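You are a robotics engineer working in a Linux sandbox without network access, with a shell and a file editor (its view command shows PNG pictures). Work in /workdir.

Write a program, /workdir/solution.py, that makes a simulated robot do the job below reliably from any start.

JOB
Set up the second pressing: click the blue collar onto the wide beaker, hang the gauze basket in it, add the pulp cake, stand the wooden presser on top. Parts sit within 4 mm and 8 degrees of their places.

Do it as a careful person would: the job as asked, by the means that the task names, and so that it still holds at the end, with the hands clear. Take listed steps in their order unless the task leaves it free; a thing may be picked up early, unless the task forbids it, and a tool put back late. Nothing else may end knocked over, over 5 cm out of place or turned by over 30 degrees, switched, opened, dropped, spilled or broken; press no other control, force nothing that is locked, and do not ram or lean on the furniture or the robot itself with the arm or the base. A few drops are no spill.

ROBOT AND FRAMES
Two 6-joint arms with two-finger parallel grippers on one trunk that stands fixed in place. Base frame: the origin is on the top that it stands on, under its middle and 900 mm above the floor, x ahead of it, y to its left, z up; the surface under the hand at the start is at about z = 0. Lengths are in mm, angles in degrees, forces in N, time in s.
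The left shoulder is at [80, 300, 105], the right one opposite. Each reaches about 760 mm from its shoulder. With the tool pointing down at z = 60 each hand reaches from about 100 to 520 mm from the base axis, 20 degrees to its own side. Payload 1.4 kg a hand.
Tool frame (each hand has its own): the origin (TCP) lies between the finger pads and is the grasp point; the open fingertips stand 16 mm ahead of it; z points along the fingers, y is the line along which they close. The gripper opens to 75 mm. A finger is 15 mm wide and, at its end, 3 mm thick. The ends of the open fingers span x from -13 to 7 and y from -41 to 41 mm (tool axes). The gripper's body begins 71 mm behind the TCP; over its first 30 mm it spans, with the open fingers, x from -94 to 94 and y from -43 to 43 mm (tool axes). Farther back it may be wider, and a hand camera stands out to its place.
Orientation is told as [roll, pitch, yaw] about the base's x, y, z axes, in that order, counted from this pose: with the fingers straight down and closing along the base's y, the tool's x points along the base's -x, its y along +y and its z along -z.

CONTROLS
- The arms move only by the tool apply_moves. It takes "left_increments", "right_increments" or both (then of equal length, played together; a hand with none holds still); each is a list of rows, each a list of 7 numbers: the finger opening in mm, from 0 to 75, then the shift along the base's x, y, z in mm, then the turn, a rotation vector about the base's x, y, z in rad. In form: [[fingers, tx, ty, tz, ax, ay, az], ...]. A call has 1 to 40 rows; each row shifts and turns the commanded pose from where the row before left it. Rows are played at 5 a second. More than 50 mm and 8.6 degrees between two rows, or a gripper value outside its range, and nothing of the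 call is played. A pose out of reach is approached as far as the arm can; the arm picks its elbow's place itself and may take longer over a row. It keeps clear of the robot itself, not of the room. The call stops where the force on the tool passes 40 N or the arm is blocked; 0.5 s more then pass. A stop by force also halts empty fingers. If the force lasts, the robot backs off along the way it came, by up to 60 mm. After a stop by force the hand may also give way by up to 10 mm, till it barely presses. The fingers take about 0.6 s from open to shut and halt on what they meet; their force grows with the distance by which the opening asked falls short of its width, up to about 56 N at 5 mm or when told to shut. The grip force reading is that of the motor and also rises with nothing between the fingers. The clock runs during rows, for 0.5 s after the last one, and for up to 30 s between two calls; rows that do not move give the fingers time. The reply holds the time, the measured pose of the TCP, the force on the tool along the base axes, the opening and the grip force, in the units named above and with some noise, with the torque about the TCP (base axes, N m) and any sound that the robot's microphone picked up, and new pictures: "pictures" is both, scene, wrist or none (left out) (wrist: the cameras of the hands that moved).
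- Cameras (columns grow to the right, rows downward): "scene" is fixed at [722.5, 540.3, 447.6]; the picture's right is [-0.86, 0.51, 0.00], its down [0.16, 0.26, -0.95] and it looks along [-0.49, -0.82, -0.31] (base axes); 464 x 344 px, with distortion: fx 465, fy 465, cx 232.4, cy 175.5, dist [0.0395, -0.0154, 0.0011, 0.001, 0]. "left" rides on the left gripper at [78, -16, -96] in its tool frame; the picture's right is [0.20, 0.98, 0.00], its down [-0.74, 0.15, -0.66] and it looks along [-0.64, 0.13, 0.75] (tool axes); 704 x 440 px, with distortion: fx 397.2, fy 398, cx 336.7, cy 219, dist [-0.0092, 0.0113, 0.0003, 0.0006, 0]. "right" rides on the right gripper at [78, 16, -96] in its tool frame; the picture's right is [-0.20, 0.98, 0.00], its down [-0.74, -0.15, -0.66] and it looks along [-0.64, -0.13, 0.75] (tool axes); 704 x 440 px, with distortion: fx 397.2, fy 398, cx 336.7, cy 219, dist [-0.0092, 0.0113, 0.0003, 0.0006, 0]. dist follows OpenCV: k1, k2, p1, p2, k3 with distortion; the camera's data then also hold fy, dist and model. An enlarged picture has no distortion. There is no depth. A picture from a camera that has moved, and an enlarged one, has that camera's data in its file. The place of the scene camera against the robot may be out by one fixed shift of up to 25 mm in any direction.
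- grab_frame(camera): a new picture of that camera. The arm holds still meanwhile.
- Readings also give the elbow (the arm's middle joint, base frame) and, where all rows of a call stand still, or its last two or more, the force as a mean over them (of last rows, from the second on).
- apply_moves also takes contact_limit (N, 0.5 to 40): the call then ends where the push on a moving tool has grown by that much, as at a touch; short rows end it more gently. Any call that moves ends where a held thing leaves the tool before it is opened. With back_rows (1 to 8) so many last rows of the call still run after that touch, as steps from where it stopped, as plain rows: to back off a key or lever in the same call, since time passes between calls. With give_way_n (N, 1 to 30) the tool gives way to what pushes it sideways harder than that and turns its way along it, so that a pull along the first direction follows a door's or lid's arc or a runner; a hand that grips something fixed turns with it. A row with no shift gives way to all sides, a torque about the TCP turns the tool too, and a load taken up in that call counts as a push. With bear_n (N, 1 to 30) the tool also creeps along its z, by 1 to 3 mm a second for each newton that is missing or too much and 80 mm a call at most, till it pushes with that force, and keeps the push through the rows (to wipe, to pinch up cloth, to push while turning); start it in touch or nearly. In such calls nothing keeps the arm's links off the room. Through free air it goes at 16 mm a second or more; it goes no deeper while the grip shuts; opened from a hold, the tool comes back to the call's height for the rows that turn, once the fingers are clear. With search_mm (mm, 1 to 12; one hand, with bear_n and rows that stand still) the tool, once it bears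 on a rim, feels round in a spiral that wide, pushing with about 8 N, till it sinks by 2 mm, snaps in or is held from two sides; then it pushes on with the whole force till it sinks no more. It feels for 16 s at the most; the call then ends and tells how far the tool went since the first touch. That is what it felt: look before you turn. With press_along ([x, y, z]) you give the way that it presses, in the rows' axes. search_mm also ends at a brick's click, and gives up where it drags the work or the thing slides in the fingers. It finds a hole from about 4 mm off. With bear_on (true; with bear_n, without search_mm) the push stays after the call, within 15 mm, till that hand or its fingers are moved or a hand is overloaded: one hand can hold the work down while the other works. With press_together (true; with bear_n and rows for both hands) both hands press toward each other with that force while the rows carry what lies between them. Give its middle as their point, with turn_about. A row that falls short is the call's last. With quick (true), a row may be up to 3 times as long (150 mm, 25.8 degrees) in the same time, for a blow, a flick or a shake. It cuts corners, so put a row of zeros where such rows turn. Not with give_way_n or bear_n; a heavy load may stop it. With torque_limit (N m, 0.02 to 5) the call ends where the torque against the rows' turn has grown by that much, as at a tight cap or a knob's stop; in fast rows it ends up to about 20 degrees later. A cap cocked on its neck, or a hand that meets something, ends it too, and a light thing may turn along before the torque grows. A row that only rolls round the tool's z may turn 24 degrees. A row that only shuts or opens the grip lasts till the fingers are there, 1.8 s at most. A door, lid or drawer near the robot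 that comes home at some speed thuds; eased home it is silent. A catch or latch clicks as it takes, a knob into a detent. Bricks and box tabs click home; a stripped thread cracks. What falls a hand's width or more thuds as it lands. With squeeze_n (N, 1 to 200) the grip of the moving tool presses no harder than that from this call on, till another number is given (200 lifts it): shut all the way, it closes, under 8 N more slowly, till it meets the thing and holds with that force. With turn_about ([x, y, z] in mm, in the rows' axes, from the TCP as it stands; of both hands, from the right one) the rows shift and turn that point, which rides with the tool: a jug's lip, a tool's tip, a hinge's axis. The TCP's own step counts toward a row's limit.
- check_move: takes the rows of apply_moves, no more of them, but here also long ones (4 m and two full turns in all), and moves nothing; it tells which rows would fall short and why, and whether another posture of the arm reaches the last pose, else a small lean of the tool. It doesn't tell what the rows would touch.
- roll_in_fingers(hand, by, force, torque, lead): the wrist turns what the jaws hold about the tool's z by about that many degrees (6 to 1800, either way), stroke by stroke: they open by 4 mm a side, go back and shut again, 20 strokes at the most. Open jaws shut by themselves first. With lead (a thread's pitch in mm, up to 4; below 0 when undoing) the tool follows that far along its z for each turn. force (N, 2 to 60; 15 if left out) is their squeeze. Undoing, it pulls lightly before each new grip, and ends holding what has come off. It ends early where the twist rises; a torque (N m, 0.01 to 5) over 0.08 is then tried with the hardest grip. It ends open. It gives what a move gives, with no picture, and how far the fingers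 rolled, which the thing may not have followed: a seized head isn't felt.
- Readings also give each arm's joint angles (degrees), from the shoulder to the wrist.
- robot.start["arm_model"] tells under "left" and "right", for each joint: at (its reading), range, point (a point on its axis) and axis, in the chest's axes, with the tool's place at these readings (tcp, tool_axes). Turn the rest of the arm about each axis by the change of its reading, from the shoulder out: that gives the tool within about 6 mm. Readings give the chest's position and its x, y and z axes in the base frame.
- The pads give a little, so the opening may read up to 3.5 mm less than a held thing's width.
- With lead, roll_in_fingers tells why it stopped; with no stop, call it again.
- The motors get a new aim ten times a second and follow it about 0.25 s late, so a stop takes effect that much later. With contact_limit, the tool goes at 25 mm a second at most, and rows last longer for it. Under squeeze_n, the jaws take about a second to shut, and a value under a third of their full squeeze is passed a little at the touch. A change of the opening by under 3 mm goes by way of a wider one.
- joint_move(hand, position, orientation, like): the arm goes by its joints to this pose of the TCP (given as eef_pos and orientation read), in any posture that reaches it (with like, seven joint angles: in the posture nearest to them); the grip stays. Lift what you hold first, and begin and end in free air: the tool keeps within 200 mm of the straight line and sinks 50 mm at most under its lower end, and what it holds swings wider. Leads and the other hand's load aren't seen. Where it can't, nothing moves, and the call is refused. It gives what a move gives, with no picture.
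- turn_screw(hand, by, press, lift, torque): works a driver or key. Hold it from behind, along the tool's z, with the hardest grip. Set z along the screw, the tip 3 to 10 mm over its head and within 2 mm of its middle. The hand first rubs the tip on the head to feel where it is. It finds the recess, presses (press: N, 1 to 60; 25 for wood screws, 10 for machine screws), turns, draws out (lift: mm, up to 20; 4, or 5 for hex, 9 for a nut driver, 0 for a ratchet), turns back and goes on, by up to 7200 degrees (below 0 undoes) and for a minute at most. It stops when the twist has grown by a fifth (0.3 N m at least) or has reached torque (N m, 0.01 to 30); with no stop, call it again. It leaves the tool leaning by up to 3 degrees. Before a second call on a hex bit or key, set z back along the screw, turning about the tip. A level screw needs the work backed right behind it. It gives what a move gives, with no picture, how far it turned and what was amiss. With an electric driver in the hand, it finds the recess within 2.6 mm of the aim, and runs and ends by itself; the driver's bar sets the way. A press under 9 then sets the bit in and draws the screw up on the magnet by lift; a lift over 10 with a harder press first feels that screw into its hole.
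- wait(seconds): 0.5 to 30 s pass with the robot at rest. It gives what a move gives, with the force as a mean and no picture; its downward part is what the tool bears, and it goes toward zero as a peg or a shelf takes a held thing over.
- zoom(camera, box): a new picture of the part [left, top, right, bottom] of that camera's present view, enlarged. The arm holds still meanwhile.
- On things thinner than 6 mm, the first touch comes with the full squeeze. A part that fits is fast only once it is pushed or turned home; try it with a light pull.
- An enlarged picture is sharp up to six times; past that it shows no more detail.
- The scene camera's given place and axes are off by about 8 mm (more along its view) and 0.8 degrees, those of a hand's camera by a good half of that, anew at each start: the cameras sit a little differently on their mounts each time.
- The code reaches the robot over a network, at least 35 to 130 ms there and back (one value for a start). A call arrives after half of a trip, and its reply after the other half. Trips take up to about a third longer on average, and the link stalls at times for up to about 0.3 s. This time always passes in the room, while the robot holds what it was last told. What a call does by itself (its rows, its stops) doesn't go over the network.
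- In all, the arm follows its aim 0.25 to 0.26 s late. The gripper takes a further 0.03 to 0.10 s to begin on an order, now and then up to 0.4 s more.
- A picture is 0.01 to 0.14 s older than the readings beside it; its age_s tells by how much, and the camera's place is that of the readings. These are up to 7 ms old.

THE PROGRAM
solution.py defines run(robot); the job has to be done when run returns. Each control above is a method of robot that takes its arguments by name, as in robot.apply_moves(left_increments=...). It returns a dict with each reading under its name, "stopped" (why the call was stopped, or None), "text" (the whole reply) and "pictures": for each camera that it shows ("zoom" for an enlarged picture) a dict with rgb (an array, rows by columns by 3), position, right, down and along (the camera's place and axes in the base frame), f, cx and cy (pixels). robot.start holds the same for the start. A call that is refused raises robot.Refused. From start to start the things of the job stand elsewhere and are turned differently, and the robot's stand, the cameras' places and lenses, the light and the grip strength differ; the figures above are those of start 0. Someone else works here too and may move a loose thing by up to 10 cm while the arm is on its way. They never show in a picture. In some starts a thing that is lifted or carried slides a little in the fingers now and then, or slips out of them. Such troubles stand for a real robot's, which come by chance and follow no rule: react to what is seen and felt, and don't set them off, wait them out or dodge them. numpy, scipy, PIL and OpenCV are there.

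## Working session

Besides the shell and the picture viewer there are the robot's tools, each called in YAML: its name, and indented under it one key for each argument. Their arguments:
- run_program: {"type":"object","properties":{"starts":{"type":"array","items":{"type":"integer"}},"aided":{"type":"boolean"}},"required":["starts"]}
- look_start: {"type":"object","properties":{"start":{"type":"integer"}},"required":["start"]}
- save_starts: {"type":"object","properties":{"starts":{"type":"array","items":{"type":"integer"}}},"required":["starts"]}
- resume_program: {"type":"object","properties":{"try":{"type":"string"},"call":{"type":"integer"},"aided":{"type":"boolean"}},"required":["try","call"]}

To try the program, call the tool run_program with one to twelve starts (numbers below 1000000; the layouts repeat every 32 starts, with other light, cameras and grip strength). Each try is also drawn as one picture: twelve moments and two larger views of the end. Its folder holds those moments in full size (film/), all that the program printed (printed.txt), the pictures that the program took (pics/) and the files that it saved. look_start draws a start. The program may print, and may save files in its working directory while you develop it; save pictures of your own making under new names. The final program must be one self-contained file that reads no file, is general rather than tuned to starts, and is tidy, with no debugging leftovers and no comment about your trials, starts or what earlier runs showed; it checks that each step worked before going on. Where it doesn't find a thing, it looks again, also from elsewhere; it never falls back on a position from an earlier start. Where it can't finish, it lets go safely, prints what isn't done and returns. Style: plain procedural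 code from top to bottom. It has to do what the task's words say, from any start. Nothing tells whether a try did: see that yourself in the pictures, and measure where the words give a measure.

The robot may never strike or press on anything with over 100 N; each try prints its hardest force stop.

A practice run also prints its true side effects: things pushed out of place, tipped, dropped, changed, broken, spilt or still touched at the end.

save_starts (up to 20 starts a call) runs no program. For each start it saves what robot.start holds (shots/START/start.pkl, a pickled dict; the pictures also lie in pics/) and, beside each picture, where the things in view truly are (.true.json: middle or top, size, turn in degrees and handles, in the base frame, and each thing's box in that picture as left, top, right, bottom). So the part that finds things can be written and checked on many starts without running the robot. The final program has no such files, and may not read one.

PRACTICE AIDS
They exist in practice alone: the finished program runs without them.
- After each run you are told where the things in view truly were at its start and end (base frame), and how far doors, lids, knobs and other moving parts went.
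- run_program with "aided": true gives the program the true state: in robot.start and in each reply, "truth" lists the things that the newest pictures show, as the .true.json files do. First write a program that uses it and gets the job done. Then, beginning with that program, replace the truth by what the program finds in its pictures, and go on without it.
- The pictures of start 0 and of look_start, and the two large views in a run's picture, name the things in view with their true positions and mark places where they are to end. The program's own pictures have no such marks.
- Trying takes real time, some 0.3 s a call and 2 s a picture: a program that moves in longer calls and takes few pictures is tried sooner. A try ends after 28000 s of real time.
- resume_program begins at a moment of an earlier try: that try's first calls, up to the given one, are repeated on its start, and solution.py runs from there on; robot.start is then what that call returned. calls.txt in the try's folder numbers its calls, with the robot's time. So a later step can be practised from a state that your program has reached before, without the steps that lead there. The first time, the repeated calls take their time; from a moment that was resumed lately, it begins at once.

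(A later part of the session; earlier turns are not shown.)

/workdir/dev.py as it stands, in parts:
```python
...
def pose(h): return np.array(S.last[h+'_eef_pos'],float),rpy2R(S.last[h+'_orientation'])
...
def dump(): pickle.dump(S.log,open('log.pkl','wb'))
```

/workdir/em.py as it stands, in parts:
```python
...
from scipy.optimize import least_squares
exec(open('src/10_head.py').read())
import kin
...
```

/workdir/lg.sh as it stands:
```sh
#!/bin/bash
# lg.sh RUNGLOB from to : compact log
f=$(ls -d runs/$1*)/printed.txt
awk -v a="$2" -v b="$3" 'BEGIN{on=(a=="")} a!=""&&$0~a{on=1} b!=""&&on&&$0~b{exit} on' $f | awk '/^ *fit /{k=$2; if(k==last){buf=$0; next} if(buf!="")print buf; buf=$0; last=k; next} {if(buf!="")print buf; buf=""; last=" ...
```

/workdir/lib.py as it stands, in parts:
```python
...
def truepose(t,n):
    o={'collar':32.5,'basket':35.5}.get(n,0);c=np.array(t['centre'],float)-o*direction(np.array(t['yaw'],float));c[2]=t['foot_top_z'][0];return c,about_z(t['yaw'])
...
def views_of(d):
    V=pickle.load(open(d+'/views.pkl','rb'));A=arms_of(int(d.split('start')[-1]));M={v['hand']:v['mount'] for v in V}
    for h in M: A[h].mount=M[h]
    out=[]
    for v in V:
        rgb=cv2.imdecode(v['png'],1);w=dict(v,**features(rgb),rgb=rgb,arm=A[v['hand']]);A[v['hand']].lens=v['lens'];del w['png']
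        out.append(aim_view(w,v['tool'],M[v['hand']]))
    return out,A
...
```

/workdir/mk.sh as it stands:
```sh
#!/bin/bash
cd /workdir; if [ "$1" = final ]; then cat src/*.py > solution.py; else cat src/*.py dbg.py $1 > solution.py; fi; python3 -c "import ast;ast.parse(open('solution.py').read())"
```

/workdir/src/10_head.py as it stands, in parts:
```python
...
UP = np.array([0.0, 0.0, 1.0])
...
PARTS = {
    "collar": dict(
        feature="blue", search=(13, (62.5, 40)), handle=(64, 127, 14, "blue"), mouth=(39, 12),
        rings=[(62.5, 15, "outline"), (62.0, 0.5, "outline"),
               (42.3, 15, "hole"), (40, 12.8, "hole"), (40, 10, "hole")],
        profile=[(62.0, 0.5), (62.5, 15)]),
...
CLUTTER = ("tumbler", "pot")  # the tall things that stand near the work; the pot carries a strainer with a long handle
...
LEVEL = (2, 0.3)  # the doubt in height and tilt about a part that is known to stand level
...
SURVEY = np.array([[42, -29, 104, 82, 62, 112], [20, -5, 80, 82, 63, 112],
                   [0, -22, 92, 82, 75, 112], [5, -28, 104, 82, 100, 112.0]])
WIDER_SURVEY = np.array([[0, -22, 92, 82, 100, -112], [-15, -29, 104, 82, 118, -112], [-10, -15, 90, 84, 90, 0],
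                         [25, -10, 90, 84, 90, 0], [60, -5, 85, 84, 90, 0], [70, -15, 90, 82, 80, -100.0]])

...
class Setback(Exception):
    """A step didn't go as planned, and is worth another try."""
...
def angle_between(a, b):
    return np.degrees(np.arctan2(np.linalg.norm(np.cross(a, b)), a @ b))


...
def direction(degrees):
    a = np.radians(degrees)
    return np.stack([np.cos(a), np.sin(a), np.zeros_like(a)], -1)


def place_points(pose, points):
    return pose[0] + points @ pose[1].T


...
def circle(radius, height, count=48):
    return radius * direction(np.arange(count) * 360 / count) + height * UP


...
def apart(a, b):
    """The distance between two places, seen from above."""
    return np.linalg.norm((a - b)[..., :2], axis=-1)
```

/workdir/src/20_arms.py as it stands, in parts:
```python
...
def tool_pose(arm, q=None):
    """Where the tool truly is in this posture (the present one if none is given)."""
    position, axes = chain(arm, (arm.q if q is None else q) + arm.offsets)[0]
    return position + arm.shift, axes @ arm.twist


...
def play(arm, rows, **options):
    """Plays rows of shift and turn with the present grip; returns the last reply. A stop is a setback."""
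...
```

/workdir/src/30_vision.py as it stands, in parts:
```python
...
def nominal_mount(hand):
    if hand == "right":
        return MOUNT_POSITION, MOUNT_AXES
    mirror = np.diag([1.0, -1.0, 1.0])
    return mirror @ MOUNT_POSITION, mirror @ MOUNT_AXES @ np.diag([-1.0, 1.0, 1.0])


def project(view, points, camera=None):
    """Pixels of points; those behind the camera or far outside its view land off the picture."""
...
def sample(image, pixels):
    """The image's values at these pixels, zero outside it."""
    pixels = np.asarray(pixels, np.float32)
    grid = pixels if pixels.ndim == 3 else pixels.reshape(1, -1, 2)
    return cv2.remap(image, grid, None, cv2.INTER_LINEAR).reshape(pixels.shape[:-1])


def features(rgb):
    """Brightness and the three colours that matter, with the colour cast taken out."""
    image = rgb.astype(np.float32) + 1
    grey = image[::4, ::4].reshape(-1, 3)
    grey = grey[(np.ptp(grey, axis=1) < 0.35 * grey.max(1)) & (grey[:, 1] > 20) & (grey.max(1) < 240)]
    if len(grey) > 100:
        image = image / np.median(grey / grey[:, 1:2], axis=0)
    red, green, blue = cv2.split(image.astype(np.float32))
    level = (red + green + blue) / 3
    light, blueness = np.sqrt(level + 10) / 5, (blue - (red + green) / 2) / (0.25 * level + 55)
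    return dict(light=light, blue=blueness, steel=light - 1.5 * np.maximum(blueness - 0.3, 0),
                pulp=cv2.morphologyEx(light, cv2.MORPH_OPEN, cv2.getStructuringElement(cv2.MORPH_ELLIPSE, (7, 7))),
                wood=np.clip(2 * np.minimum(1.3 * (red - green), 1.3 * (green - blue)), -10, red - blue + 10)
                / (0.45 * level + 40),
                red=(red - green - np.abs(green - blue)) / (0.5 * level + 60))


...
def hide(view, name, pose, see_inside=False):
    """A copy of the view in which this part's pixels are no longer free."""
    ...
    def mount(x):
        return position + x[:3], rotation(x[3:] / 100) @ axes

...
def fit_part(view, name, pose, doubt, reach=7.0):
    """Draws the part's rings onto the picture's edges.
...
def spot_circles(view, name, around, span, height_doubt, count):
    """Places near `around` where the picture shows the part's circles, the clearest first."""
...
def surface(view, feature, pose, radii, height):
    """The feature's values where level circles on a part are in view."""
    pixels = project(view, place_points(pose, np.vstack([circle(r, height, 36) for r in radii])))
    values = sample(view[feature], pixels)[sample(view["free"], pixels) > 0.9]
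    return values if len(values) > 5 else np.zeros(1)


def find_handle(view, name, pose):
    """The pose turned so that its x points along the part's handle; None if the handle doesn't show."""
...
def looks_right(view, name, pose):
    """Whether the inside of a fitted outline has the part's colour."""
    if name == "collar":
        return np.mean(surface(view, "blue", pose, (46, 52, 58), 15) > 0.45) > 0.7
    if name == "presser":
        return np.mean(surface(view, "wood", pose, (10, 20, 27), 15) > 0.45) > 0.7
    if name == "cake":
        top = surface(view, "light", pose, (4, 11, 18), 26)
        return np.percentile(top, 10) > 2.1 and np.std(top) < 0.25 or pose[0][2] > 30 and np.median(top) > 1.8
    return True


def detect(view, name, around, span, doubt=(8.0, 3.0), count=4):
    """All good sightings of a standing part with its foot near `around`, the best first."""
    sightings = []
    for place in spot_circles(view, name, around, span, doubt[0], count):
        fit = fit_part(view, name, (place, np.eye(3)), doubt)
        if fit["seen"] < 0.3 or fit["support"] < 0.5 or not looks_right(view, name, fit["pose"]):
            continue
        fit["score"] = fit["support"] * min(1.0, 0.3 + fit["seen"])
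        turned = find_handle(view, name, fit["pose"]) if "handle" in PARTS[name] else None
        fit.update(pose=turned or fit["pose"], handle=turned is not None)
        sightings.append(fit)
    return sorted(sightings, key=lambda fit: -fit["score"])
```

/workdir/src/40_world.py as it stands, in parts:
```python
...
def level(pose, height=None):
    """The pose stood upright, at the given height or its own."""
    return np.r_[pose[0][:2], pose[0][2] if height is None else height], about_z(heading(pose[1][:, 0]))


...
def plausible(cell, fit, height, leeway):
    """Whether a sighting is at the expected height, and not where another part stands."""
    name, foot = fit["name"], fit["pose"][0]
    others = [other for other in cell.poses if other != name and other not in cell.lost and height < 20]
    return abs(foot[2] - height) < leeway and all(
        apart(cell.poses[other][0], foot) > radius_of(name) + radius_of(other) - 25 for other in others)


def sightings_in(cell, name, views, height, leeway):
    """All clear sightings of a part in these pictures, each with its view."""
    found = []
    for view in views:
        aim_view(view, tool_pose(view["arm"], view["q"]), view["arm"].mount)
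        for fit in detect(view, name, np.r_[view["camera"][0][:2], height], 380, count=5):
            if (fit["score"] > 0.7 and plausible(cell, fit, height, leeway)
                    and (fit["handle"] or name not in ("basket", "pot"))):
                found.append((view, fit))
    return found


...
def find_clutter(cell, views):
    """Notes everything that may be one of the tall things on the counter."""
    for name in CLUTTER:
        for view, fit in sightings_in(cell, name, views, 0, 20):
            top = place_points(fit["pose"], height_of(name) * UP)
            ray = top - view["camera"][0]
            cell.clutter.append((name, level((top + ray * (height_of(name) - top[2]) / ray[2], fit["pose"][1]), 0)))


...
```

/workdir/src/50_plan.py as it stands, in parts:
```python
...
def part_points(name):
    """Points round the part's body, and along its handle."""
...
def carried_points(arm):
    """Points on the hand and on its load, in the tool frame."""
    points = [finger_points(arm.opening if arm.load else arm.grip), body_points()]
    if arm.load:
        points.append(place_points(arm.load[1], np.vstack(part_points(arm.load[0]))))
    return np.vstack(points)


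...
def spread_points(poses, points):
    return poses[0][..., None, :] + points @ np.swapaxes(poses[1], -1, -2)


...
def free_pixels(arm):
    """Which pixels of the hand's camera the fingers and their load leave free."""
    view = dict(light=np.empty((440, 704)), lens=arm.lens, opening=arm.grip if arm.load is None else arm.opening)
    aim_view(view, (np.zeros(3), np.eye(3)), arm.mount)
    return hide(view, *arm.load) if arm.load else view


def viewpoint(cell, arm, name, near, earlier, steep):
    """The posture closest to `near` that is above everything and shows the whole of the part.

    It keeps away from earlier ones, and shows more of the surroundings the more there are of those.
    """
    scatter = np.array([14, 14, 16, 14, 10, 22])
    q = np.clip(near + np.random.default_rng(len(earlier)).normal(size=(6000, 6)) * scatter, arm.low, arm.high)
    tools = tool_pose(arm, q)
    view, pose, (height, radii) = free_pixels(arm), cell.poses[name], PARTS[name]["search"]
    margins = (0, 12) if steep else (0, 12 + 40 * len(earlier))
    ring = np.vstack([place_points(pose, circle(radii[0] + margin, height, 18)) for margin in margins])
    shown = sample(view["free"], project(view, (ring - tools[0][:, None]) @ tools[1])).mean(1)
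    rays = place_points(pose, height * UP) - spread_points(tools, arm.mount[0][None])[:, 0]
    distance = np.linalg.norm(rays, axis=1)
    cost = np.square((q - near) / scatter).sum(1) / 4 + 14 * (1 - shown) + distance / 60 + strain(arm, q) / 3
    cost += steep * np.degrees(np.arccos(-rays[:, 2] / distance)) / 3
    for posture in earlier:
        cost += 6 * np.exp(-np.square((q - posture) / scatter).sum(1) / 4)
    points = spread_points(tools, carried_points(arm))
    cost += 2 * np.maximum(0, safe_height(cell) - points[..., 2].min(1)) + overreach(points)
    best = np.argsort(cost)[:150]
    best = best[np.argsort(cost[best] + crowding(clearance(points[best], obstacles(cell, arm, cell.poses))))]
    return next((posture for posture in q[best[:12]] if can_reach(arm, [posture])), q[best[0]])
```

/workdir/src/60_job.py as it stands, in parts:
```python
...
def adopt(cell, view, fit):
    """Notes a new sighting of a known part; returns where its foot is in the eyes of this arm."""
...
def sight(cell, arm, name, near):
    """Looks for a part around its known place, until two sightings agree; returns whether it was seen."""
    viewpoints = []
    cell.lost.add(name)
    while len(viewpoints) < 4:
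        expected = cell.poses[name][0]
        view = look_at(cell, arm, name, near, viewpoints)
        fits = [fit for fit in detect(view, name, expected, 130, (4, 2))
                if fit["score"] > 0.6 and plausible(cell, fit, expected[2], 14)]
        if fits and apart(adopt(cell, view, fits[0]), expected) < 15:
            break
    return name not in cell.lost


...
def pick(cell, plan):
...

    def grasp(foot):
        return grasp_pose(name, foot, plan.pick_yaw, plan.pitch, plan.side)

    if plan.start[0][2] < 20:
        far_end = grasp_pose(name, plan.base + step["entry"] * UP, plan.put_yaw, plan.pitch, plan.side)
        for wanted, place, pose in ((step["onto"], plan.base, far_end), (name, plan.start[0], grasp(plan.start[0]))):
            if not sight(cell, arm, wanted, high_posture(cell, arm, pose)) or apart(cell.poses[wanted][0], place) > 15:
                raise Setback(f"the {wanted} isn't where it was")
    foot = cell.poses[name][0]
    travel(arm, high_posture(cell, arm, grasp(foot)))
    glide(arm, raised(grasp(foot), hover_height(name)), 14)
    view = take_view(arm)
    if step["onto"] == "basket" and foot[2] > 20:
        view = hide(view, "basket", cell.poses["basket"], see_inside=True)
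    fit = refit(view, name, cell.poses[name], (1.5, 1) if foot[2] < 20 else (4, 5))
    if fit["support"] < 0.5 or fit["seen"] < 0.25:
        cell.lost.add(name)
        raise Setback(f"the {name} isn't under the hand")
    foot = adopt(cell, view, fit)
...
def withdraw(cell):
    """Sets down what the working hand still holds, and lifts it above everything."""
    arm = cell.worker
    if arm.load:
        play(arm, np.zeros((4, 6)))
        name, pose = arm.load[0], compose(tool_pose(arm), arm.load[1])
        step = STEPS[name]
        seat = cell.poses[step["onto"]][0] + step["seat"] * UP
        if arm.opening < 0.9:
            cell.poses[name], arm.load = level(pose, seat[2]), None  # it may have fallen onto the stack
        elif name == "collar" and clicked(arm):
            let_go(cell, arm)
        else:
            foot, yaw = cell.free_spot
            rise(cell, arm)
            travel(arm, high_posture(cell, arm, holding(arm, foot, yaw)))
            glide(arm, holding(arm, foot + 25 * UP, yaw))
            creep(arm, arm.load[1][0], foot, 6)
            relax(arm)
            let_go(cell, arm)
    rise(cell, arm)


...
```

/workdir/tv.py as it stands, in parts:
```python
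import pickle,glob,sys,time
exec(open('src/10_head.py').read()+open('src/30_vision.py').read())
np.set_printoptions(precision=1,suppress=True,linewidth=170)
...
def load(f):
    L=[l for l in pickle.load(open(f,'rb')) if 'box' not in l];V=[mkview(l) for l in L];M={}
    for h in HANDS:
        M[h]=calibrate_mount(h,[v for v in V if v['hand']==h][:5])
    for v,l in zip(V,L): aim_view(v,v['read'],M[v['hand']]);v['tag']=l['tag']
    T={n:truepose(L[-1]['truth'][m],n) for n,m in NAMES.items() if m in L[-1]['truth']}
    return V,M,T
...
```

```bash
cd /workdir && cat > cover.py <<'E'
from lib import *
V,A=views_of('runs/028_start146');arm=A['right'];arm.mount=nominal_mount('right');arm.grip=0
view=free_pixels(arm);view['free']=cv2.erode(view['free'],np.ones((15,15)),borderValue=0)
G=np.array([[x,y,0] for x in range(30,500,30) for y in range(-630,40,30)],float)
r=apart(G,arm.points[0]);G=G[(r>110)&(r<430)&(apart(G,np.array([-20,0,0.]))>90)]
ring=G[:,None]+circle(40,58,12);H=G[:,None,None]+direction(np.arange(8)*45.)[:,None]*np.array([62,80,98,110])[:,None]+57*UP
def cov(q):
    t=tool_pose(arm,q);cam=t[0]+t[1]@arm.mount[0]
    f=lambda P:(sample(view['free'],project(view,(P.reshape(-1,3)-t[0])@t[1]))>.9).reshape(P.shape[:-1])
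    ray=G-cam;d=np.linalg.norm(ray,axis=1)
    ok=(f(ring).mean(1)>.8)&(d<520)&(-ray[:,2]/d>.62)
    return ok[:,None]&(f(H).mean(2)>=.5)
base=sum(cov(q).astype(int) for q in SURVEY);print('survey',(base>0).mean(),(base>1).mean())
w=base+sum(cov(q).astype(int) for q in WIDER_SURVEY);print('wider',(w>0).mean(),(w>1).mean())
rng=np.random.default_rng(0)
Q=rng.uniform([-50,-40,70,40,50,-112],[65,20,120,84,130,112],(200000,6))
T=tool_pose(arm,Q);P=spread_points(T,carried_points(arm))
ok=(P[...,2].min(1)>190)&(P[...,1].min(1)>-425)&(P[...,0].max(1)<450)&(P[...,1].max(1)<0)&(apart(P,np.array([-20,0,0.])).min(1)>130)&(apart(P,arm.points[0]).min(1)>100)&(T[1][:,2,2]<-.7)
Q=Q[ok][:6000];print(ok.sum())
C=np.array([cov(q) for q in Q]).reshape(len(Q),-1)
gain=lambda n:1-.3**n
sel=[]
for k in range(5):
    n=base.ravel()+sum((C[i].astype(int) for i in sel),0);sel.append(np.argmax(C@(gain(n+1)-gain(n))))
for it in range(3):
  for k in range(len(sel)):
    n=base.ravel()+sum((C[i].astype(int) for j,i in enumerate(sel) if j!=k),0);sel[k]=np.argmax(C@(gain(n+1)-gain(n)))
n=base.ravel()+C[sel].sum(0);print((n>0).mean(),(n>1).mean())
for i in sel: print(Q[i].round(),tool_pose(arm,Q[i])[0],tool_pose(arm,Q[i])[1][:,2]*57)
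m=(n.reshape(len(G),8)>0).sum(1)
for x in range(480,20,-30): print('%4d'%x,' '.join(str(m[(G[:,0]==x)&(G[:,1]==y)][0]) if ((G[:,0]==x)&(G[:,1]==y)).any() else '.' for y in range(30,-640,-30)))
for q in SURVEY: P=spread_points(tool_pose(arm,q),carried_points(arm));print(P.min(0),P.max(0))
E
python3 cover.py
```

```text
survey 0.5260416666666666 0.11631944444444445
wider 0.7430555555555556 0.4045138888888889
13699
0.8919270833333334 0.5633680555555556
[ -0. -37. 103.  80. 114. 104.] [ 267.8 -328.8  267.4] [ 27.1 -23.3 -44.4]
[ 40. -34. 104.  67. 107.  87.] [ 257.6 -147.5  277.5] [ 38.3  10.1 -41. ]
[ -6. -19.  92.  73. 114.  92.] [ 347.8 -356.8  280.9] [ 25.6 -26.  -43.8]
[  8. -20.  98.  84.  55.  98.] [ 262.  -138.8  287.5] [  8.4  34.1 -44.9]
[ 33. -35.  97.  84.  86.  62.] [ 179.1 -167.3  277.7] [ 23.4  19.8 -48. ]
 480 . . . . . . . . 7 8 8 8 8 8 8 . . . . . . . .
 450 . . . . . 8 8 8 8 8 8 8 8 8 8 8 8 8 . . . . .
 420 . . . . 8 8 8 8 8 8 8 8 8 8 8 8 8 8 8 . . . .
 390 . . 8 8 8 8 7 8 8 8 8 8 8 8 8 8 8 8 8 8 8 . .
 360 . 8 8 8 8 8 8 8 8 8 8 8 8 8 8 8 8 8 8 8 8 8 .
 330 8 8 8 8 8 6 8 8 8 8 8 8 8 8 8 8 8 7 8 8 8 7 6
 300 7 8 8 8 5 7 7 8 8 8 8 8 8 8 8 8 8 8 8 8 8 8 7
 270 6 8 8 8 7 6 8 8 8 8 8 8 8 8 8 8 8 8 8 8 8 8 8
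 240 6 8 8 8 8 8 8 8 8 8 8 8 8 8 8 8 8 8 8 8 8 8 0
 210 7 8 8 8 8 8 8 8 8 8 8 8 8 8 7 8 8 8 8 8 8 8 0
 180 7 8 8 8 8 8 8 7 8 8 8 7 8 6 6 8 8 8 8 8 8 8 0
 150 6 8 8 8 8 8 8 8 7 . . . . . 8 7 8 8 8 8 8 0 0
 120 5 7 8 8 8 8 8 8 . . . . . . . 6 8 8 8 8 5 0 0
  90 0 7 8 8 8 8 8 6 . . . . . . . 5 6 8 6 6 4 0 0
  60 . . . 8 8 8 8 6 . . . . . . . 0 5 5 6 6 0 0 0
  30 . . . . 8 8 8 7 . . . . . . . 0 0 0 0 0 0 0 0
[  70.6 -204.8  257.4] [237.8 -33.  422.7]
[ 253.  -207.   286.5] [378.8 -47.3 451.6]
[ 215.8 -337.6  277.7] [ 343.8 -136.1  439.6]
[ 183.5 -368.6  214. ] [ 330.5 -152.   346. ]
```

```bash
cd /workdir && cat > k13.py <<'E'
from lib import *
import sys
def stats(v,pose):
    k=cv2.getStructuringElement(cv2.MORPH_ELLIPSE,(7,7))
    v['g']=cv2.morphologyEx(v['light'],cv2.MORPH_CLOSE,k)-v['pulp']
    top=surface(v,'light',pose,(4,11,18),26);g=surface(v,'g',pose,(4,11,18),26)
    return np.percentile(top,10),np.median(top),np.std(top),np.median(g),np.mean(g)
R=[]
for d in sorted(glob.glob('runs/02[58]_start*')):
    V,A=views_of(d);tp=None
    for v in V:
        t=(v['truth'] if v['id']>9 else V[9]['truth']).get('pulp cake')
        if t is None or (v['load'] and v['load'][0]=='cake'): continue
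        tp=truepose(t,'cake')[0]
        fits=[]
        for p in spot_circles(v,'cake',np.r_[v['camera'][0][:2],0],380,8,5): fits.append((0,fit_part(v,'cake',(p,np.eye(3)),(8,3))))
        b=v['truth'].get('gauze basket')
        if b and v['id']>9 and not v['load'] and b['foot_top_z'][0]>40:
            f=fit_part(v,'basket',truepose(b,'basket'),LEVEL,12)
            if f['support']>.5 and f['seen']>.6:
                w=hide(v,'basket',f['pose'],True)
                for p in spot_circles(w,'cake',f['pose'][0]+4*UP,25,.3,4): fits.append((1,fit_part(w,'cake',(p,np.eye(3)),(.3,.3))))
        for inb,f in fits:
            sc=f['support']*min(1,.3+f['seen'])
            if f['seen']>.3 and f['support']>.5 and (inb or abs(f['pose'][0][2])<25):
                R.append((d[5:],v['id'],inb,apart(f['pose'][0],tp)<22 and abs(f['pose'][0][2]-tp[2])<25,sc,*stats(w if inb else v,f['pose']),f['pose'][0]))
pickle.dump(R,open('k13.pkl','wb'))
E
time python3 k13.py; python3 - <<'E'
import pickle,numpy as np
np.set_printoptions(precision=2,suppress=True,linewidth=200)
R=pickle.load(open('/workdir/k13.pkl','rb'))
for inb in (0,1):
  for ok in (True,False):
    X=np.array([r[4:10] for r in R if r[2]==inb and r[3]==ok]);print(inb,ok,len(X));print(np.percentile(X,[0,5,25,50,75,95,100],axis=0).T)
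print([ (r[0],r[1],np.round(r[4:10],2),r[10].round()) for r in R if r[2]==0 and not r[3] and r[4]>.6 and r[6]>1.9 and r[8]<.12])
E
```

```text
0 True 144
[[0.41 0.52 0.63 0.76 0.84 0.97 1.  ]
 [1.98 2.12 2.28 2.58 3.02 3.25 3.29]
 [2.11 2.29 2.55 2.98 3.21 3.28 3.3 ]
 [0.   0.01 0.06 0.08 0.17 0.41 0.48]
 [0.01 0.01 0.01 0.02 0.02 0.04 0.05]
 [0.01 0.01 0.01 0.02 0.03 0.04 0.06]]
0 False 128
[[0.34 0.42 0.51 0.55 0.61 0.76 0.84]
 [1.21 1.47 1.86 2.04 2.51 3.   3.29]
 [1.38 1.74 2.03 2.27 2.87 3.22 3.29]
 [0.   0.02 0.07 0.11 0.23 0.39 0.54]
 [0.01 0.01 0.02 0.02 0.05 0.65 0.78]
 [0.01 0.01 0.02 0.03 0.06 0.62 0.74]]
1 True 28
[[0.6  0.64 0.73 0.83 0.86 0.91 0.93]
 [1.52 1.86 2.56 2.64 2.71 2.79 2.81]
 [1.62 2.3  2.73 2.85 2.92 2.98 3.04]
 [0.06 0.06 0.09 0.12 0.12 0.23 0.44]
 [0.01 0.02 0.02 0.03 0.03 0.04 0.04]
 [0.01 0.02 0.02 0.03 0.03 0.04 0.04]]
1 False 31
[[0.38 0.4  0.48 0.52 0.55 0.61 0.72]
 [1.41 1.47 1.64 1.87 2.29 2.66 3.08]
 [1.73 1.82 2.01 2.53 2.72 3.13 3.27]
 [0.08 0.13 0.24 0.29 0.34 0.4  0.43]
 [0.01 0.23 0.44 0.63 0.73 0.83 0.92]
 [0.01 0.22 0.44 0.59 0.69 0.81 0.9 ]]
[('025_start111', 8, array([0.75, 2.  , 2.1 , 0.05, 0.02, 0.02], dtype=float32), array([ 341., -189.,   17.])), ('025_start111', 11, array([0.77, 1.93, 1.98, 0.19, 0.02, 0.02], dtype=float32), array([235., 385.,  12.])), ('025_start111', 12, array([0.7 , 1.9 , 2.14, 0.11, 0.02, 0.02], dtype=float32), array([235., 390.,   6.])), ('025_start111', 12, array([0.73, 1.92, 2.14, 0.11, 0.02, 0.02], dtype=float32), array([235., 390.,   6.])), ('025_start111', 22, array([0.84, 1.81, 2.14, 0.19, 0.01, 0.01]), array([346.,  -4., -18.])), ('025_start111', 38, array([0.6 , 2.7 , 2.83, 0.07, 0.03, 0.03], dtype=float32), array([227.,   4.,  22.])), ('025_start111', 42, array([0.64, 2.77, 2.92, 0.08, 0.03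, 0.04], dtype=float32), array([230.,   6.,  21.])), ('025_start111', 43, array([0.61, 2.6 , 3.03, 0.24, 0.11, 0.15], dtype=float32), array([613., -85., -13.])), ('025_start111', 46, array([0.65, 2.72, 2.88, 0.08, 0.04, 0.04], dtype=float32), array([232.,   5.,  23.])), ('028_start139', 0, array([0.61, 1.95, 1.99, 0.02, 0.02, 0.02], dtype=float32), array([229., 475.,  23.])), ('028_start139', 16, array([0.61, 2.14, 2.25, 0.08, 0.03, 0.03], dtype=float32), array([ 201., -139.,  -15.])), ('028_start139', 40, array([0.71, 2.13, 2.23, 0.09, 0.02, 0.02], dtype=float32), array([167., -93., -25.])), ('028_start146', 14, array([0.81, 1.92, 1.96, 0.03, 0.02, 0.02], dtype=float32), array([240.,  88.,  15.])), ('028_start147', 34, array([0.72, 1.85, 1.93, 0.08, 0.02, 0.03]), array([ 335., -261.,   14.])), ('028_start149', 14, array([0.83, 2.02, 2.06, 0.03, 0.02, 0.02], dtype=float32), array([236.,  84.,  14.])), ('028_start149', 23, array([0.72, 1.95, 2.06, 0.07, 0.02, 0.03], dtype=float32), array([230.,  87.,  11.])), ('028_start149', 46, array([0.78, 2.06, 2.09, 0.03, 0.02, 0.02], dtype=float32), array([234.,  86.,  15.])), ('028_start149', 46, array([0.78, 2.05, 2.09, 0.03, 0.02, 0.02], dtype=float32), array([234.,  86.,  15.])), ('028_start152', 0, array([0.7 , 1.97, 2.01, 0.02, 0.02, 0.02], dtype=float32), array([233., 434.,  21.])), ('028_start152', 0, array([0.7 , 1.97, 2.01, 0.02, 0.02, 0.02], dtype=float32), array([233., 434.,  21.])), ('028_start152', 4, array([0.62, 2.  , 2.03, 0.02, 0.02, 0.02]), array([238., 434.,  24.])), ('028_start158', 39, array([0.6 , 2.82, 2.96, 0.08, 0.04, 0.04], dtype=float32), array([272.,   2., -20.])), ('028_start158', 39, array([0.74, 2.48, 3.26, 0.39, 0.01, 0.02], dtype=float32), array([134., 103., -20.])), ('028_start158', 46, array([0.74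, 2.11, 2.2 , 0.08, 0.01, 0.01], dtype=float32), array([257., -86.,  24.])), ('028_start41', 4, array([0.61, 1.81, 1.91, 0.05, 0.02, 0.02]), array([235., 200.,  22.]))]
real	2m42.656s
user	2m42.106s
sys	0m2.578s
```

```bash
cd /workdir && cp -r src src_old3 && python3 - <<'E'
import re
def sub(f,a,b):
    s=open('src/'+f).read();assert s.count(a)==1,(f,a,s.count(a));open('src/'+f,'w').write(s.replace(a,b))
sub('10_head.py','''WIDER_SURVEY = np.array([[0, -22, 92, 82, 100, -112], [-15, -29, 104, 82, 118, -112], [-10, -15, 90, 84, 90, 0],
                         [25, -10, 90, 84, 90, 0], [60, -5, 85, 84, 90, 0], [70, -15, 90, 82, 80, -100.0]])''',
'''WIDER_SURVEY = np.array([[0, -37, 103, 80, 114, 104], [-6, -19, 92, 73, 114, 92], [8, -20, 98, 84, 55, 98],
                         [40, -34, 104, 67, 107, 87], [33, -35, 97, 84, 86, 62], [60, -5, 85, 84, 90, 0],
                         [0, -22, 92, 82, 100, -112.0]])''')
sub('30_vision.py','''    return dict(light=light, blue=blueness, steel=light - 1.5 * np.maximum(blueness - 0.3, 0),
                pulp=cv2.morphologyEx(light, cv2.MORPH_OPEN, cv2.getStructuringElement(cv2.MORPH_ELLIPSE, (7, 7))),
''','''    disc = cv2.getStructuringElement(cv2.MORPH_ELLIPSE, (7, 7))
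    pulp = cv2.morphologyEx(light, cv2.MORPH_OPEN, disc)
    return dict(light=light, blue=blueness, steel=light - 1.5 * np.maximum(blueness - 0.3, 0),
                pulp=pulp, grain=cv2.morphologyEx(light, cv2.MORPH_CLOSE, disc) - pulp,
''')
sub('30_vision.py','''        top = surface(view, "light", pose, (4, 11, 18), 26)
        return np.percentile(top, 10) > 2.1 and np.std(top) < 0.25 or pose[0][2] > 30 and np.median(top) > 1.8
''','''        light, grain, blue = (surface(view, key, pose, (4, 11, 18), 26) for key in ("light", "grain", "blue"))
        return np.median(light) > (1.6 if pose[0][2] > 30 else 2.1) and grain.mean() < 0.1 and np.abs(blue).mean() < 0.3
''')
sub('30_vision.py','''        fit["score"] = fit["support"] * min(1.0, 0.3 + fit["seen"])
        turned = find_handle(view, name, fit["pose"]) if "handle" in PARTS[name] else None
        fit.update(pose=turned or fit["pose"], handle=turned is not None)
''','''        turned = find_handle(view, name, fit["pose"]) if "handle" in PARTS[name] else None
        fit.update(pose=turned or fit["pose"], handle=turned is not None)
        fit["score"] = fit["support"] * min(1.0, 0.3 + fit["seen"]) + 0.2 * fit["handle"]
''')
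sub('40_world.py','''            if (fit["score"] > 0.7 and plausible(cell, fit, height, leeway)
                    and (fit["handle"] or name not in ("basket", "pot"))):
''','''            unmarked = name in ("basket", "pot") and not fit["handle"]  # other steel dishes look much the same
            if fit["score"] > (0.85 if unmarked else 0.7) and plausible(cell, fit, height, 12 if unmarked else leeway):
''')
sub('40_world.py','''    for name in CLUTTER:
        for view, fit in sightings_in(cell, name, views, 0, 20):
            top''','''    for name in CLUTTER:
        for view, fit in sightings_in(cell, name, views, 0, 20):
            rim = project(view, place_points(fit["pose"], circle(*PARTS[name]["rings"][0][:2])))
            if any(sample(hide(view, *part)["free"], rim).mean() < 0.4 * fit["seen"] for part in cell.poses.items()):
                continue  # it is the rim of a known part
            top''')
sub('40_world.py','''        for view, fit in sightings_in(cell, name, views, 0, 20):
            rim''','''        for view, fit in sightings_in(cell, name, views, 0, 20):
            if name == "pot" and not fit["handle"]:
                continue
            rim''')
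sub('60_job.py','''        if fits and apart(adopt(cell, view, fits[0]), expected) < 15:
            break
''','''        agreed = fits and apart(adopt(cell, view, fits[0]), expected) < 15
        if agreed and (fits[0]["handle"] or "handle" not in PARTS[name] or name in cell.stack):
            break
''')
sub('60_job.py','''                raise Setback(f"the {wanted} isn't where it was")
''','''                raise Setback(f"the {wanted} isn't where it was")
        if angle_between(cell.poses[name][1][:, 0], plan.start[1][:, 0]) > 20:
            raise Setback(f"the {name} has been turned")
''')
sub('60_job.py','''        play(arm, np.zeros((4, 6)))
''','''        play(arm, np.zeros((15, 6)))  # time for empty fingers to shut
''')
sub('60_job.py','''            cell.poses[name], arm.load = level(pose, seat[2]), None  # it may have fallen onto the stack
''','''            over_stack = apart(pose[0], seat) < 90
            cell.poses[name], arm.load = level(pose, seat[2] if over_stack else 0), None
            if not over_stack:
                cell.lost.add(name)
''')
sub('50_plan.py','''    ring = np.vstack([place_points(pose, circle(radii[0] + margin, height, 18)) for margin in margins])
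''','''    ring = np.vstack([place_points(pose, circle(radii[0] + margin, height, 18)) for margin in margins])
    if "handle" in PARTS[name] and name not in cell.stack and not steep:
        ring = np.vstack([ring, place_points(pose, part_points(name)[1])])
''')
E
sed -i 's/            return(top/XX/' k13.py; sed -i 's/return np.percentile(top,10),np.median(top),np.std(top),np.median(g),np.mean(g)/return np.percentile(top,10),np.median(top),np.std(top),np.abs(surface(v,"blue",pose,(4,11,18),26)).mean(),np.mean(g)/' k13.py; python3 k13.py; python3 - <<'E'
import pickle,numpy as np
np.set_printoptions(precision=2,suppress=True,linewidth=200)
R=pickle.load(open('/workdir/k13.pkl','rb'))
for inb in (0,1):
  for ok in (True,False):
    X=np.array([r[4:10] for r in R if r[2]==inb and r[3]==ok]);print(inb,ok,len(X));print(np.percentile(X[:,4],[0,5,25,50,75,95,100]))
for r in R:
  if not r[3] and r[4]>.55 and r[6]>(1.6 if r[2] else 2.1) and r[8]<.3 and r[9]<.1: print(r[0],r[1],r[2],np.round(r[4:10],2),r[10].round())
E
```

```text
0 True 144
[0.01 0.02 0.04 0.06 0.09 0.18 0.49]
0 False 128
[0.01 0.01 0.05 0.16 0.41 0.66 1.26]
1 True 28
[0.01 0.01 0.01 0.02 0.03 0.06 0.07]
1 False 31
[0.01 0.02 0.03 0.04 0.07 0.14 0.6 ]
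025_start111 12 0 [0.7  1.9  2.14 0.11 0.27 0.02] [235. 390.   6.]
025_start111 12 0 [0.73 1.92 2.14 0.11 0.27 0.02] [235. 390.   6.]
025_start111 38 0 [0.6  2.7  2.83 0.07 0.02 0.03] [227.   4.  22.]
025_start111 41 0 [0.58 2.79 2.93 0.08 0.01 0.03] [231.   5.  23.]
025_start111 42 0 [0.64 2.77 2.92 0.08 0.01 0.04] [230.   6.  21.]
025_start111 46 0 [0.65 2.72 2.88 0.08 0.01 0.04] [232.   5.  23.]
025_start111 47 0 [0.56 2.67 2.79 0.07 0.02 0.03] [228.   4.  21.]
028_start128 15 0 [0.56 1.71 2.26 0.31 0.05 0.04] [ 361. -351.   16.]
028_start128 27 0 [0.6  2.71 2.86 0.08 0.08 0.02] [ 231. -276.   24.]
028_start146 32 0 [0.55 2.22 3.12 0.38 0.06 0.02] [ -6. -49. -15.]
028_start147 21 0 [0.55 1.88 2.96 0.43 0.07 0.03] [ 370. -341.   15.]
028_start152 17 0 [0.56 2.82 3.19 0.19 0.16 0.06] [113. 287. -12.]
028_start152 22 0 [0.57 2.99 3.28 0.19 0.15 0.02] [135. 410. -20.]
028_start158 26 0 [0.56 2.74 3.05 0.19 0.19 0.04] [140. 211. -19.]
028_start158 39 0 [0.6  2.82 2.96 0.08 0.03 0.04] [272.   2. -20.]
028_start158 39 0 [0.74 2.48 3.26 0.39 0.22 0.02] [134. 103. -20.]
```

```bash
cd /workdir && sed -i 's/np.abs(blue).mean() < 0.3/np.median(np.abs(blue)) < 0.22/' src/30_vision.py && ./lg.sh 028_start41 "do_step collar" "> put" | cut -c1-170 | head -40; ./lg.sh 028_start158 "do_step presser" "> put" | cut -c1-170 | head -40; grep -h -E "LINE|LOWER" runs/028*/printed.txt | sed 's/  */ /g; s/\[ /[/g' | sort | cut -c1-100
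```

```text
> do_step collar t 151
 > plan_transfer collar t 151
 plan right cost 4.9 side -1.0 pitch 8.0 pick_yaw 45.0 put_yaw 45.0
 > pick t 181
 > sight beaker t 181
 view 10 call 26 tcp [216.2 -243.1 152.9] open 45.4 F [1.8, -0.3, 2.1] 0.1 collar [136.7 -41.5 0. ] t0
 fit beaker seen 0.92 sup 1.0 [229.9 -189.5 -0. ] tilt [0.5 1.2] moved [-0.1 -1.8 -0. ] err [1.9 -4.5 -0. ]
 > sight collar t 189
 view 11 call 28 tcp [152.1 -142.1 144.5] open 45.4 F [-0.4, -3.1, -2.7] 0.1 collar [136.7 -41.5 0. ] t0
 fit collar seen 0.87 sup 0.86 [138.6 -41.7 1.9] tilt [-0.4 0.7] moved [0.5 -1.9 1.9] err [1.9 -0.3 1.9]
 view 12 call 31 tcp [172.3 -78.5 48.4] open 45.4 F [1.2, 0.6, 1.9] 0.0 collar [136.7 -41.5 0. ] t0
 fit collar seen 0.63 sup 0.74 [136.6 -39.9 0.6] tilt [0.3 0.1] moved [-1.5 2.1 0.6] err [-0.1 1.6 0.6]
Trying the collar again: the fingers missed the collar.
 MISS 38 [0.1 -0.5 -2.9 1.9 0.1 -0.2] F [-0.7, -3.3, -2.0]
 > plan_transfer collar t 230
 plan right cost 2.6 side -1.0 pitch 8.0 pick_yaw 45.0 put_yaw 45.0
 > pick t 233
 > sight beaker t 233
 view 13 call 41 tcp [217.4 -243.9 150.2] open 45.6 F [1.8, -1.1, 1.3] 0.2 collar [117.9 -58.5 0. ] t0
 fit beaker seen 0.91 sup 1.0 [229.4 -187.6 -0.7] tilt [0.6 0.8] moved [0.1 -0.2 -0.7] err [1.4 -2.6 -0.7]
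 > sight collar t 241
 view 14 call 43 tcp [151.4 -140.2 145.6] open 45.6 F [0.1, -2.5, -2.3] 0.1 collar [117.9 -58.5 0. ] t0
 fit collar seen 0.9 sup 0.91 [118.2 -59. 1.5] tilt [0.1 0.4] moved [0.9 -1. 1.5] err [0.3 -0.5 1.5]
 view 15 call 45 tcp [88.2 -78.9 186.9] open 45.6 F [1.5, 1.5, 2.9] 0.1 collar [117.9 -58.5 0. ] t0
 fit collar seen 0.92 sup 0.95 [117.5 -57.1 2.7] tilt [1. -0.1] moved [-1.3 -0.2 2.7] err [-0.4 1.4 2.7]
Trying the collar again: the collar isn't where it was.
 > plan_transfer collar t 265
 plan right cost 6.4 side -1.0 pitch 0.0 pick_yaw 45.0 put_yaw 45.0
 > pick t 267
 > sight beaker t 267
 view 16 call 48 tcp [204.1 -241.5 164.1] open 45.6 F [1.7, 0.4, 1.5] 0.1 collar [117.9 -58.5 0. ] t0
 fit beaker seen 0.93 sup 1.0 [230.1 -187.6 -1. ] tilt [0.4 0.6] moved [0.7 -0.4 -1. ] err [2.1 -2.6 -1. ]
 > sight collar t 275
 view 17 call 50 tcp [91.1 -137.6 143.3] open 45.6 F [0.3, -2.2, -2.5] 0.1 collar [117.9 -58.5 0. ] t0
 fit collar seen 0.88 sup 0.85 [117.9 -58.1 1.5] tilt [0.3 0.3] moved [-0.7 -0.9 1.5] err [-0. 0.4 1.5]
 view 18 call 53 tcp [153.5 -94.7 47.3] open 45.6 F [-1.6, 1.0, 1.8] 0.1 collar [117.9 -58.5 0. ] t0
 fit collar seen 0.66 sup 0.76 [116.8 -57.8 -0.7] tilt [0.1 0. ] moved [-1.1 0.2 -0.7] err [-1.1 0.7 -0.7]
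 H 59 rel [-106.3 126.6 -56. ] t 152.2 z 35 inhand [-28.3 70.3 11.5] tilt 1 open 22.2
 H 60 rel [-87.3 113.6 -55. ] t 154.0 z 36 inhand [-28. 70.2 10.9] tilt 1 open 22.2
 SWERVE [21.7 -12.5 0. ]
> do_step presser t 580
 REBASE [-1.3 2.9 2.7]
 > plan_transfer presser t 584
 plan right cost 34.8 side 1.0 pitch 0.0 pick_yaw 30.0 put_yaw -45.0
 > pick t 585
 > sight basket t 585
 view 36 call 165 tcp [207.1 -96.2 142.4] open 52.5 F [0.2, -1.0, 1.6] 0.1 presser [71. -140. 0.] t0
 fit basket seen 0.95 sup 0.67 [230.1 -88. 43.2] tilt [-0.7 1.6] moved [1.5 -1.1 -1.8] err [1.7 -2.1 -1.8]
 > sight presser t 593
 REBASE [2.7 -2.7 -1.5]
 view 37 call 167 tcp [57.9 -101.7 156.8] open 52.5 F [2.2, 2.7, 1.6] 0.0 presser [71. -140. 0.] t0
 fit presser seen 1.0 sup 0.9 [70.8 -138.6 8.4] tilt [-0.1 0.9] moved [-0.5 0.3 2.5] err [-0.2 1.4 8.4]
 view 38 call 170 tcp [70.4 -136.7 109.9] open 52.5 F [0.3, 2.1, 1.3] 0.1 presser [76. -82. 0.] t0
 fit presser seen 0.98 sup 0.12 [69.5 -139.2 0.3] tilt [-0.4 0.5] moved [-1.4 -0.6 0.3] err [-6.5 -57.2 0.3]
Trying the presser again: the presser isn't under the hand.
 > find presser t 608
 > sight presser t 613
 view 39 call 174 tcp [157.5 -161.8 159.7] open 52.5 F [0.9, 1.2, 3.3] 0.0 presser [76. -82. 0.] t0
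 fit presser seen 0.66 sup 0.76 [79.2 -82.6 7.2] tilt [0.5 -0.2] moved [-1.3 2.3 -3.3] err [3.2 -0.6 7.2]
 view 40 call 176 tcp [76.5 -175. 152. ] open 52.5 F [-0.8, 2.2, 1.2] 0.0 presser [76. -82. 0.] t0
 fit presser seen 1.0 sup 0.81 [77.1 -82.6 7. ] tilt [0.5 -1. ] moved [0.1 2.4 -2.9] err [1.1 -0.6 7. ]
 > plan_transfer presser t 635
 plan right cost 22.0 side 1.0 pitch 8.0 pick_yaw 60.0 put_yaw 45.0
 > pick t 636
 > sight basket t 636
 view 41 call 179 tcp [189.9 -83.8 187.7] open 52.5 F [1.2, -1.1, 0.8] 0.1 presser [76. -82. 0.] t0
 fit basket seen 0.92 sup 0.95 [231. -86.4 43.5] tilt [0.5 0.7] moved [0.4 -0.5 -1.5] err [2.6 -0.4 -1.5]
 > sight presser t 643
 view 42 call 181 tcp [111.6 -141.5 147.9] open 52.5 F [1.1, 0.7, 0.4] 0.0 presser [76. -82. 0.] t0
 fit presser seen 1.0 sup 0.86 [78. -83.5 6.7] tilt [0.3 0.4] moved [-0.4 -0.3 1.3] err [2. -1.5 6.7]
 view 43 call 184 tcp [78.8 -80.7 111.7] open 52.5 F [-0.4, 1.7, 1.4] 0.0 presser [76. -82. 0.] t0
 fit presser seen 0.79 sup 0.9 [77.2 -80.6 5.1] tilt [-0.2 -0.3] moved [-0.8 2.8 5.1] err [1.2 1.4 5.1]
 H 190 rel [-151.4 2. -58. ] t 385.4 z 73 inhand [7.4 -0.3 15.3] tilt 1 open 28.5
 H 191 rel [-151.4 3. 43. ] t 388.0 z 173 inhand [7.5 0.6 14.6] tilt 1 open 28.5
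 LINE basket True err [0.1 1.3 0.1] pre [0.2 1.9 -1. ]
 LINE basket True err [0.3 -0.6 -1.5] pre [1.3 -0.4 1.2]
 LINE basket True err [0.5 -1.5 -1.2] pre [1.1 -2.4 -2.1]
 LINE basket True err [0.8 0.6 -1.6] pre [1.1 1.7 -1. ]
 LINE basket True err [0.8 0.7 -0.3] pre [1.4 3.4 -0.6]
 LINE basket True err [1.8 -0.8 -1.6] pre [0.6 -0.6 -2.3]
 LINE cake True err [-0.3 1.3 3.4] pre [-0.7 1.8 0.8]
 LINE cake True err [0. -0.7 2.9] pre [0.7 -0.1 1.1]
 LINE cake True err [0.6 0.5 1.6] pre [-0.2 0.3 -0.7]
 LINE cake True err [0.8 0.5 1.8] pre [0.5 1.3 0.5]
 LINE collar True err [-1.5 -0.3 1.1] pre [-0.3 0.3 1.1]
 LINE collar True err [-2.1 1.8 3.4] pre [0.6 0.1 1.8]
 LINE collar True err [0.7 0.7 0.3] pre [-2. -0.5 0.1]
 LINE collar True err [0.8 -0.1 1.3] pre [-0.1 0. 1. ]
 LINE collar True err [0.8 1.6 0.3] pre [-1.3 0.2 0. ]
 LINE collar True err [0.9 1. 1.1] pre [0.8 0.9 0.6]
 LINE collar True err [1. -1.1 2.4] pre [0.4 -0.1 2.1]
 LINE collar True err [1.2 0. 1.7] pre [0.1 0.2 1.1]
 LINE presser True err [-1.1 0.4 3.2] pre [-0. 0.1 1.2]
 LINE presser True err [0.3 0.9 2.7] pre [1.4 1. 1. ]
 LINE presser True err [1. 1.3 2.6] pre [1. 1.3 0.6]
 LINE presser True err [3.8 -0.2 2.7] pre [2.5 -0.1 0.3]
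 LOWER basket True rel [-0.5 1.3 0. ] est [1. -0. -1.8]
 LOWER basket True rel [-0.9 -1.1 0. ] est [-0.2 0.2 0.3]
 LOWER basket True rel [-1.1 1.5 0. ] est [-0.7 0. -1. ]
 LOWER basket True rel [-1.2 -0.5 0. ] est [-0.7 0.1 -1.2]
 LOWER basket True rel [0.5 0.8 0. ] est [-0.4 0.6 -1.5]
 LOWER basket True rel [0.8 -1.4 0. ] est [-0.7 -0.4 -1.5]
 LOWER cake True rel [-1. -0.8 25. ] est [-0.8 -0.2 28.3]
 LOWER cake True rel [0. 0.4 25. ] est [-0.2 -0.1 27.4]
 LOWER cake True rel [0.4 0.6 27. ] est [-0.3 0.8 29.3]
 LOWER cake True rel [1.1 -1.4 27. ] est [0.8 0.8 28.6]
 LOWER collar True rel [-0.1 -0.2 0. ] est [-0.7 0.3 0.3]
 LOWER collar True rel [-0.2 -0.1 0. ] est [1.2 -0.4 0.1]
 LOWER collar True rel [-0.3 0.6 0. ] est [0.3 1.6 -1.7]
 LOWER collar True rel [-0.5 -0.2 0. ] est [-2.9 2.1 -0.2]
 LOWER collar True rel [0. -0.8 0. ] est [1.6 0.8 -0.5]
 LOWER collar True rel [0.2 -0.9 0. ] est [-0.2 0.2 0. ]
 LOWER collar True rel [0.3 0.5 0. ] est [0.1 0.4 -0.4]
 LOWER collar True rel [0.3 0.5 0. ] est [2. 1.5 -1.3]
 LOWER presser True rel [-0.4 -2. 0. ] est [-0.1 -0.1 2.7]
 LOWER presser True rel [-0.7 -0.5 0. ] est [0.3 -0.2 1.8]
 LOWER presser True rel [-1. -0.6 0. ] est [3.2 -0. 1.5]
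 LOWER presser True rel [0.1 -0.4 0. ] est [0.5 1. 2.6]
```

```bash
cd /workdir && ./mk.sh && cat > sm.sh <<'E'
#!/bin/bash
# sm.sh RUN : one summary per start
for d in runs/$1_start*; do echo "== ${d#runs/} $(grep -c '^ *view' $d/printed.txt)v $(grep '^done' $d/printed.txt) costs $(grep -E '^ *plan ' $d/printed.txt | awk '{printf "%s%s ",substr($2,1,1),($3=="cost"?$4:"n"$3)}')"; grep -E "^END|Trying|CRASH|Giving|Stopped while|Error|DIP" $d/printed.txt | sed 's/  */ /g; s/\[ /[/g; s/; the commanded pose is now the measured one//' | cut -c1-170; done
E
chmod +x sm.sh
```

```text
(no output)
```

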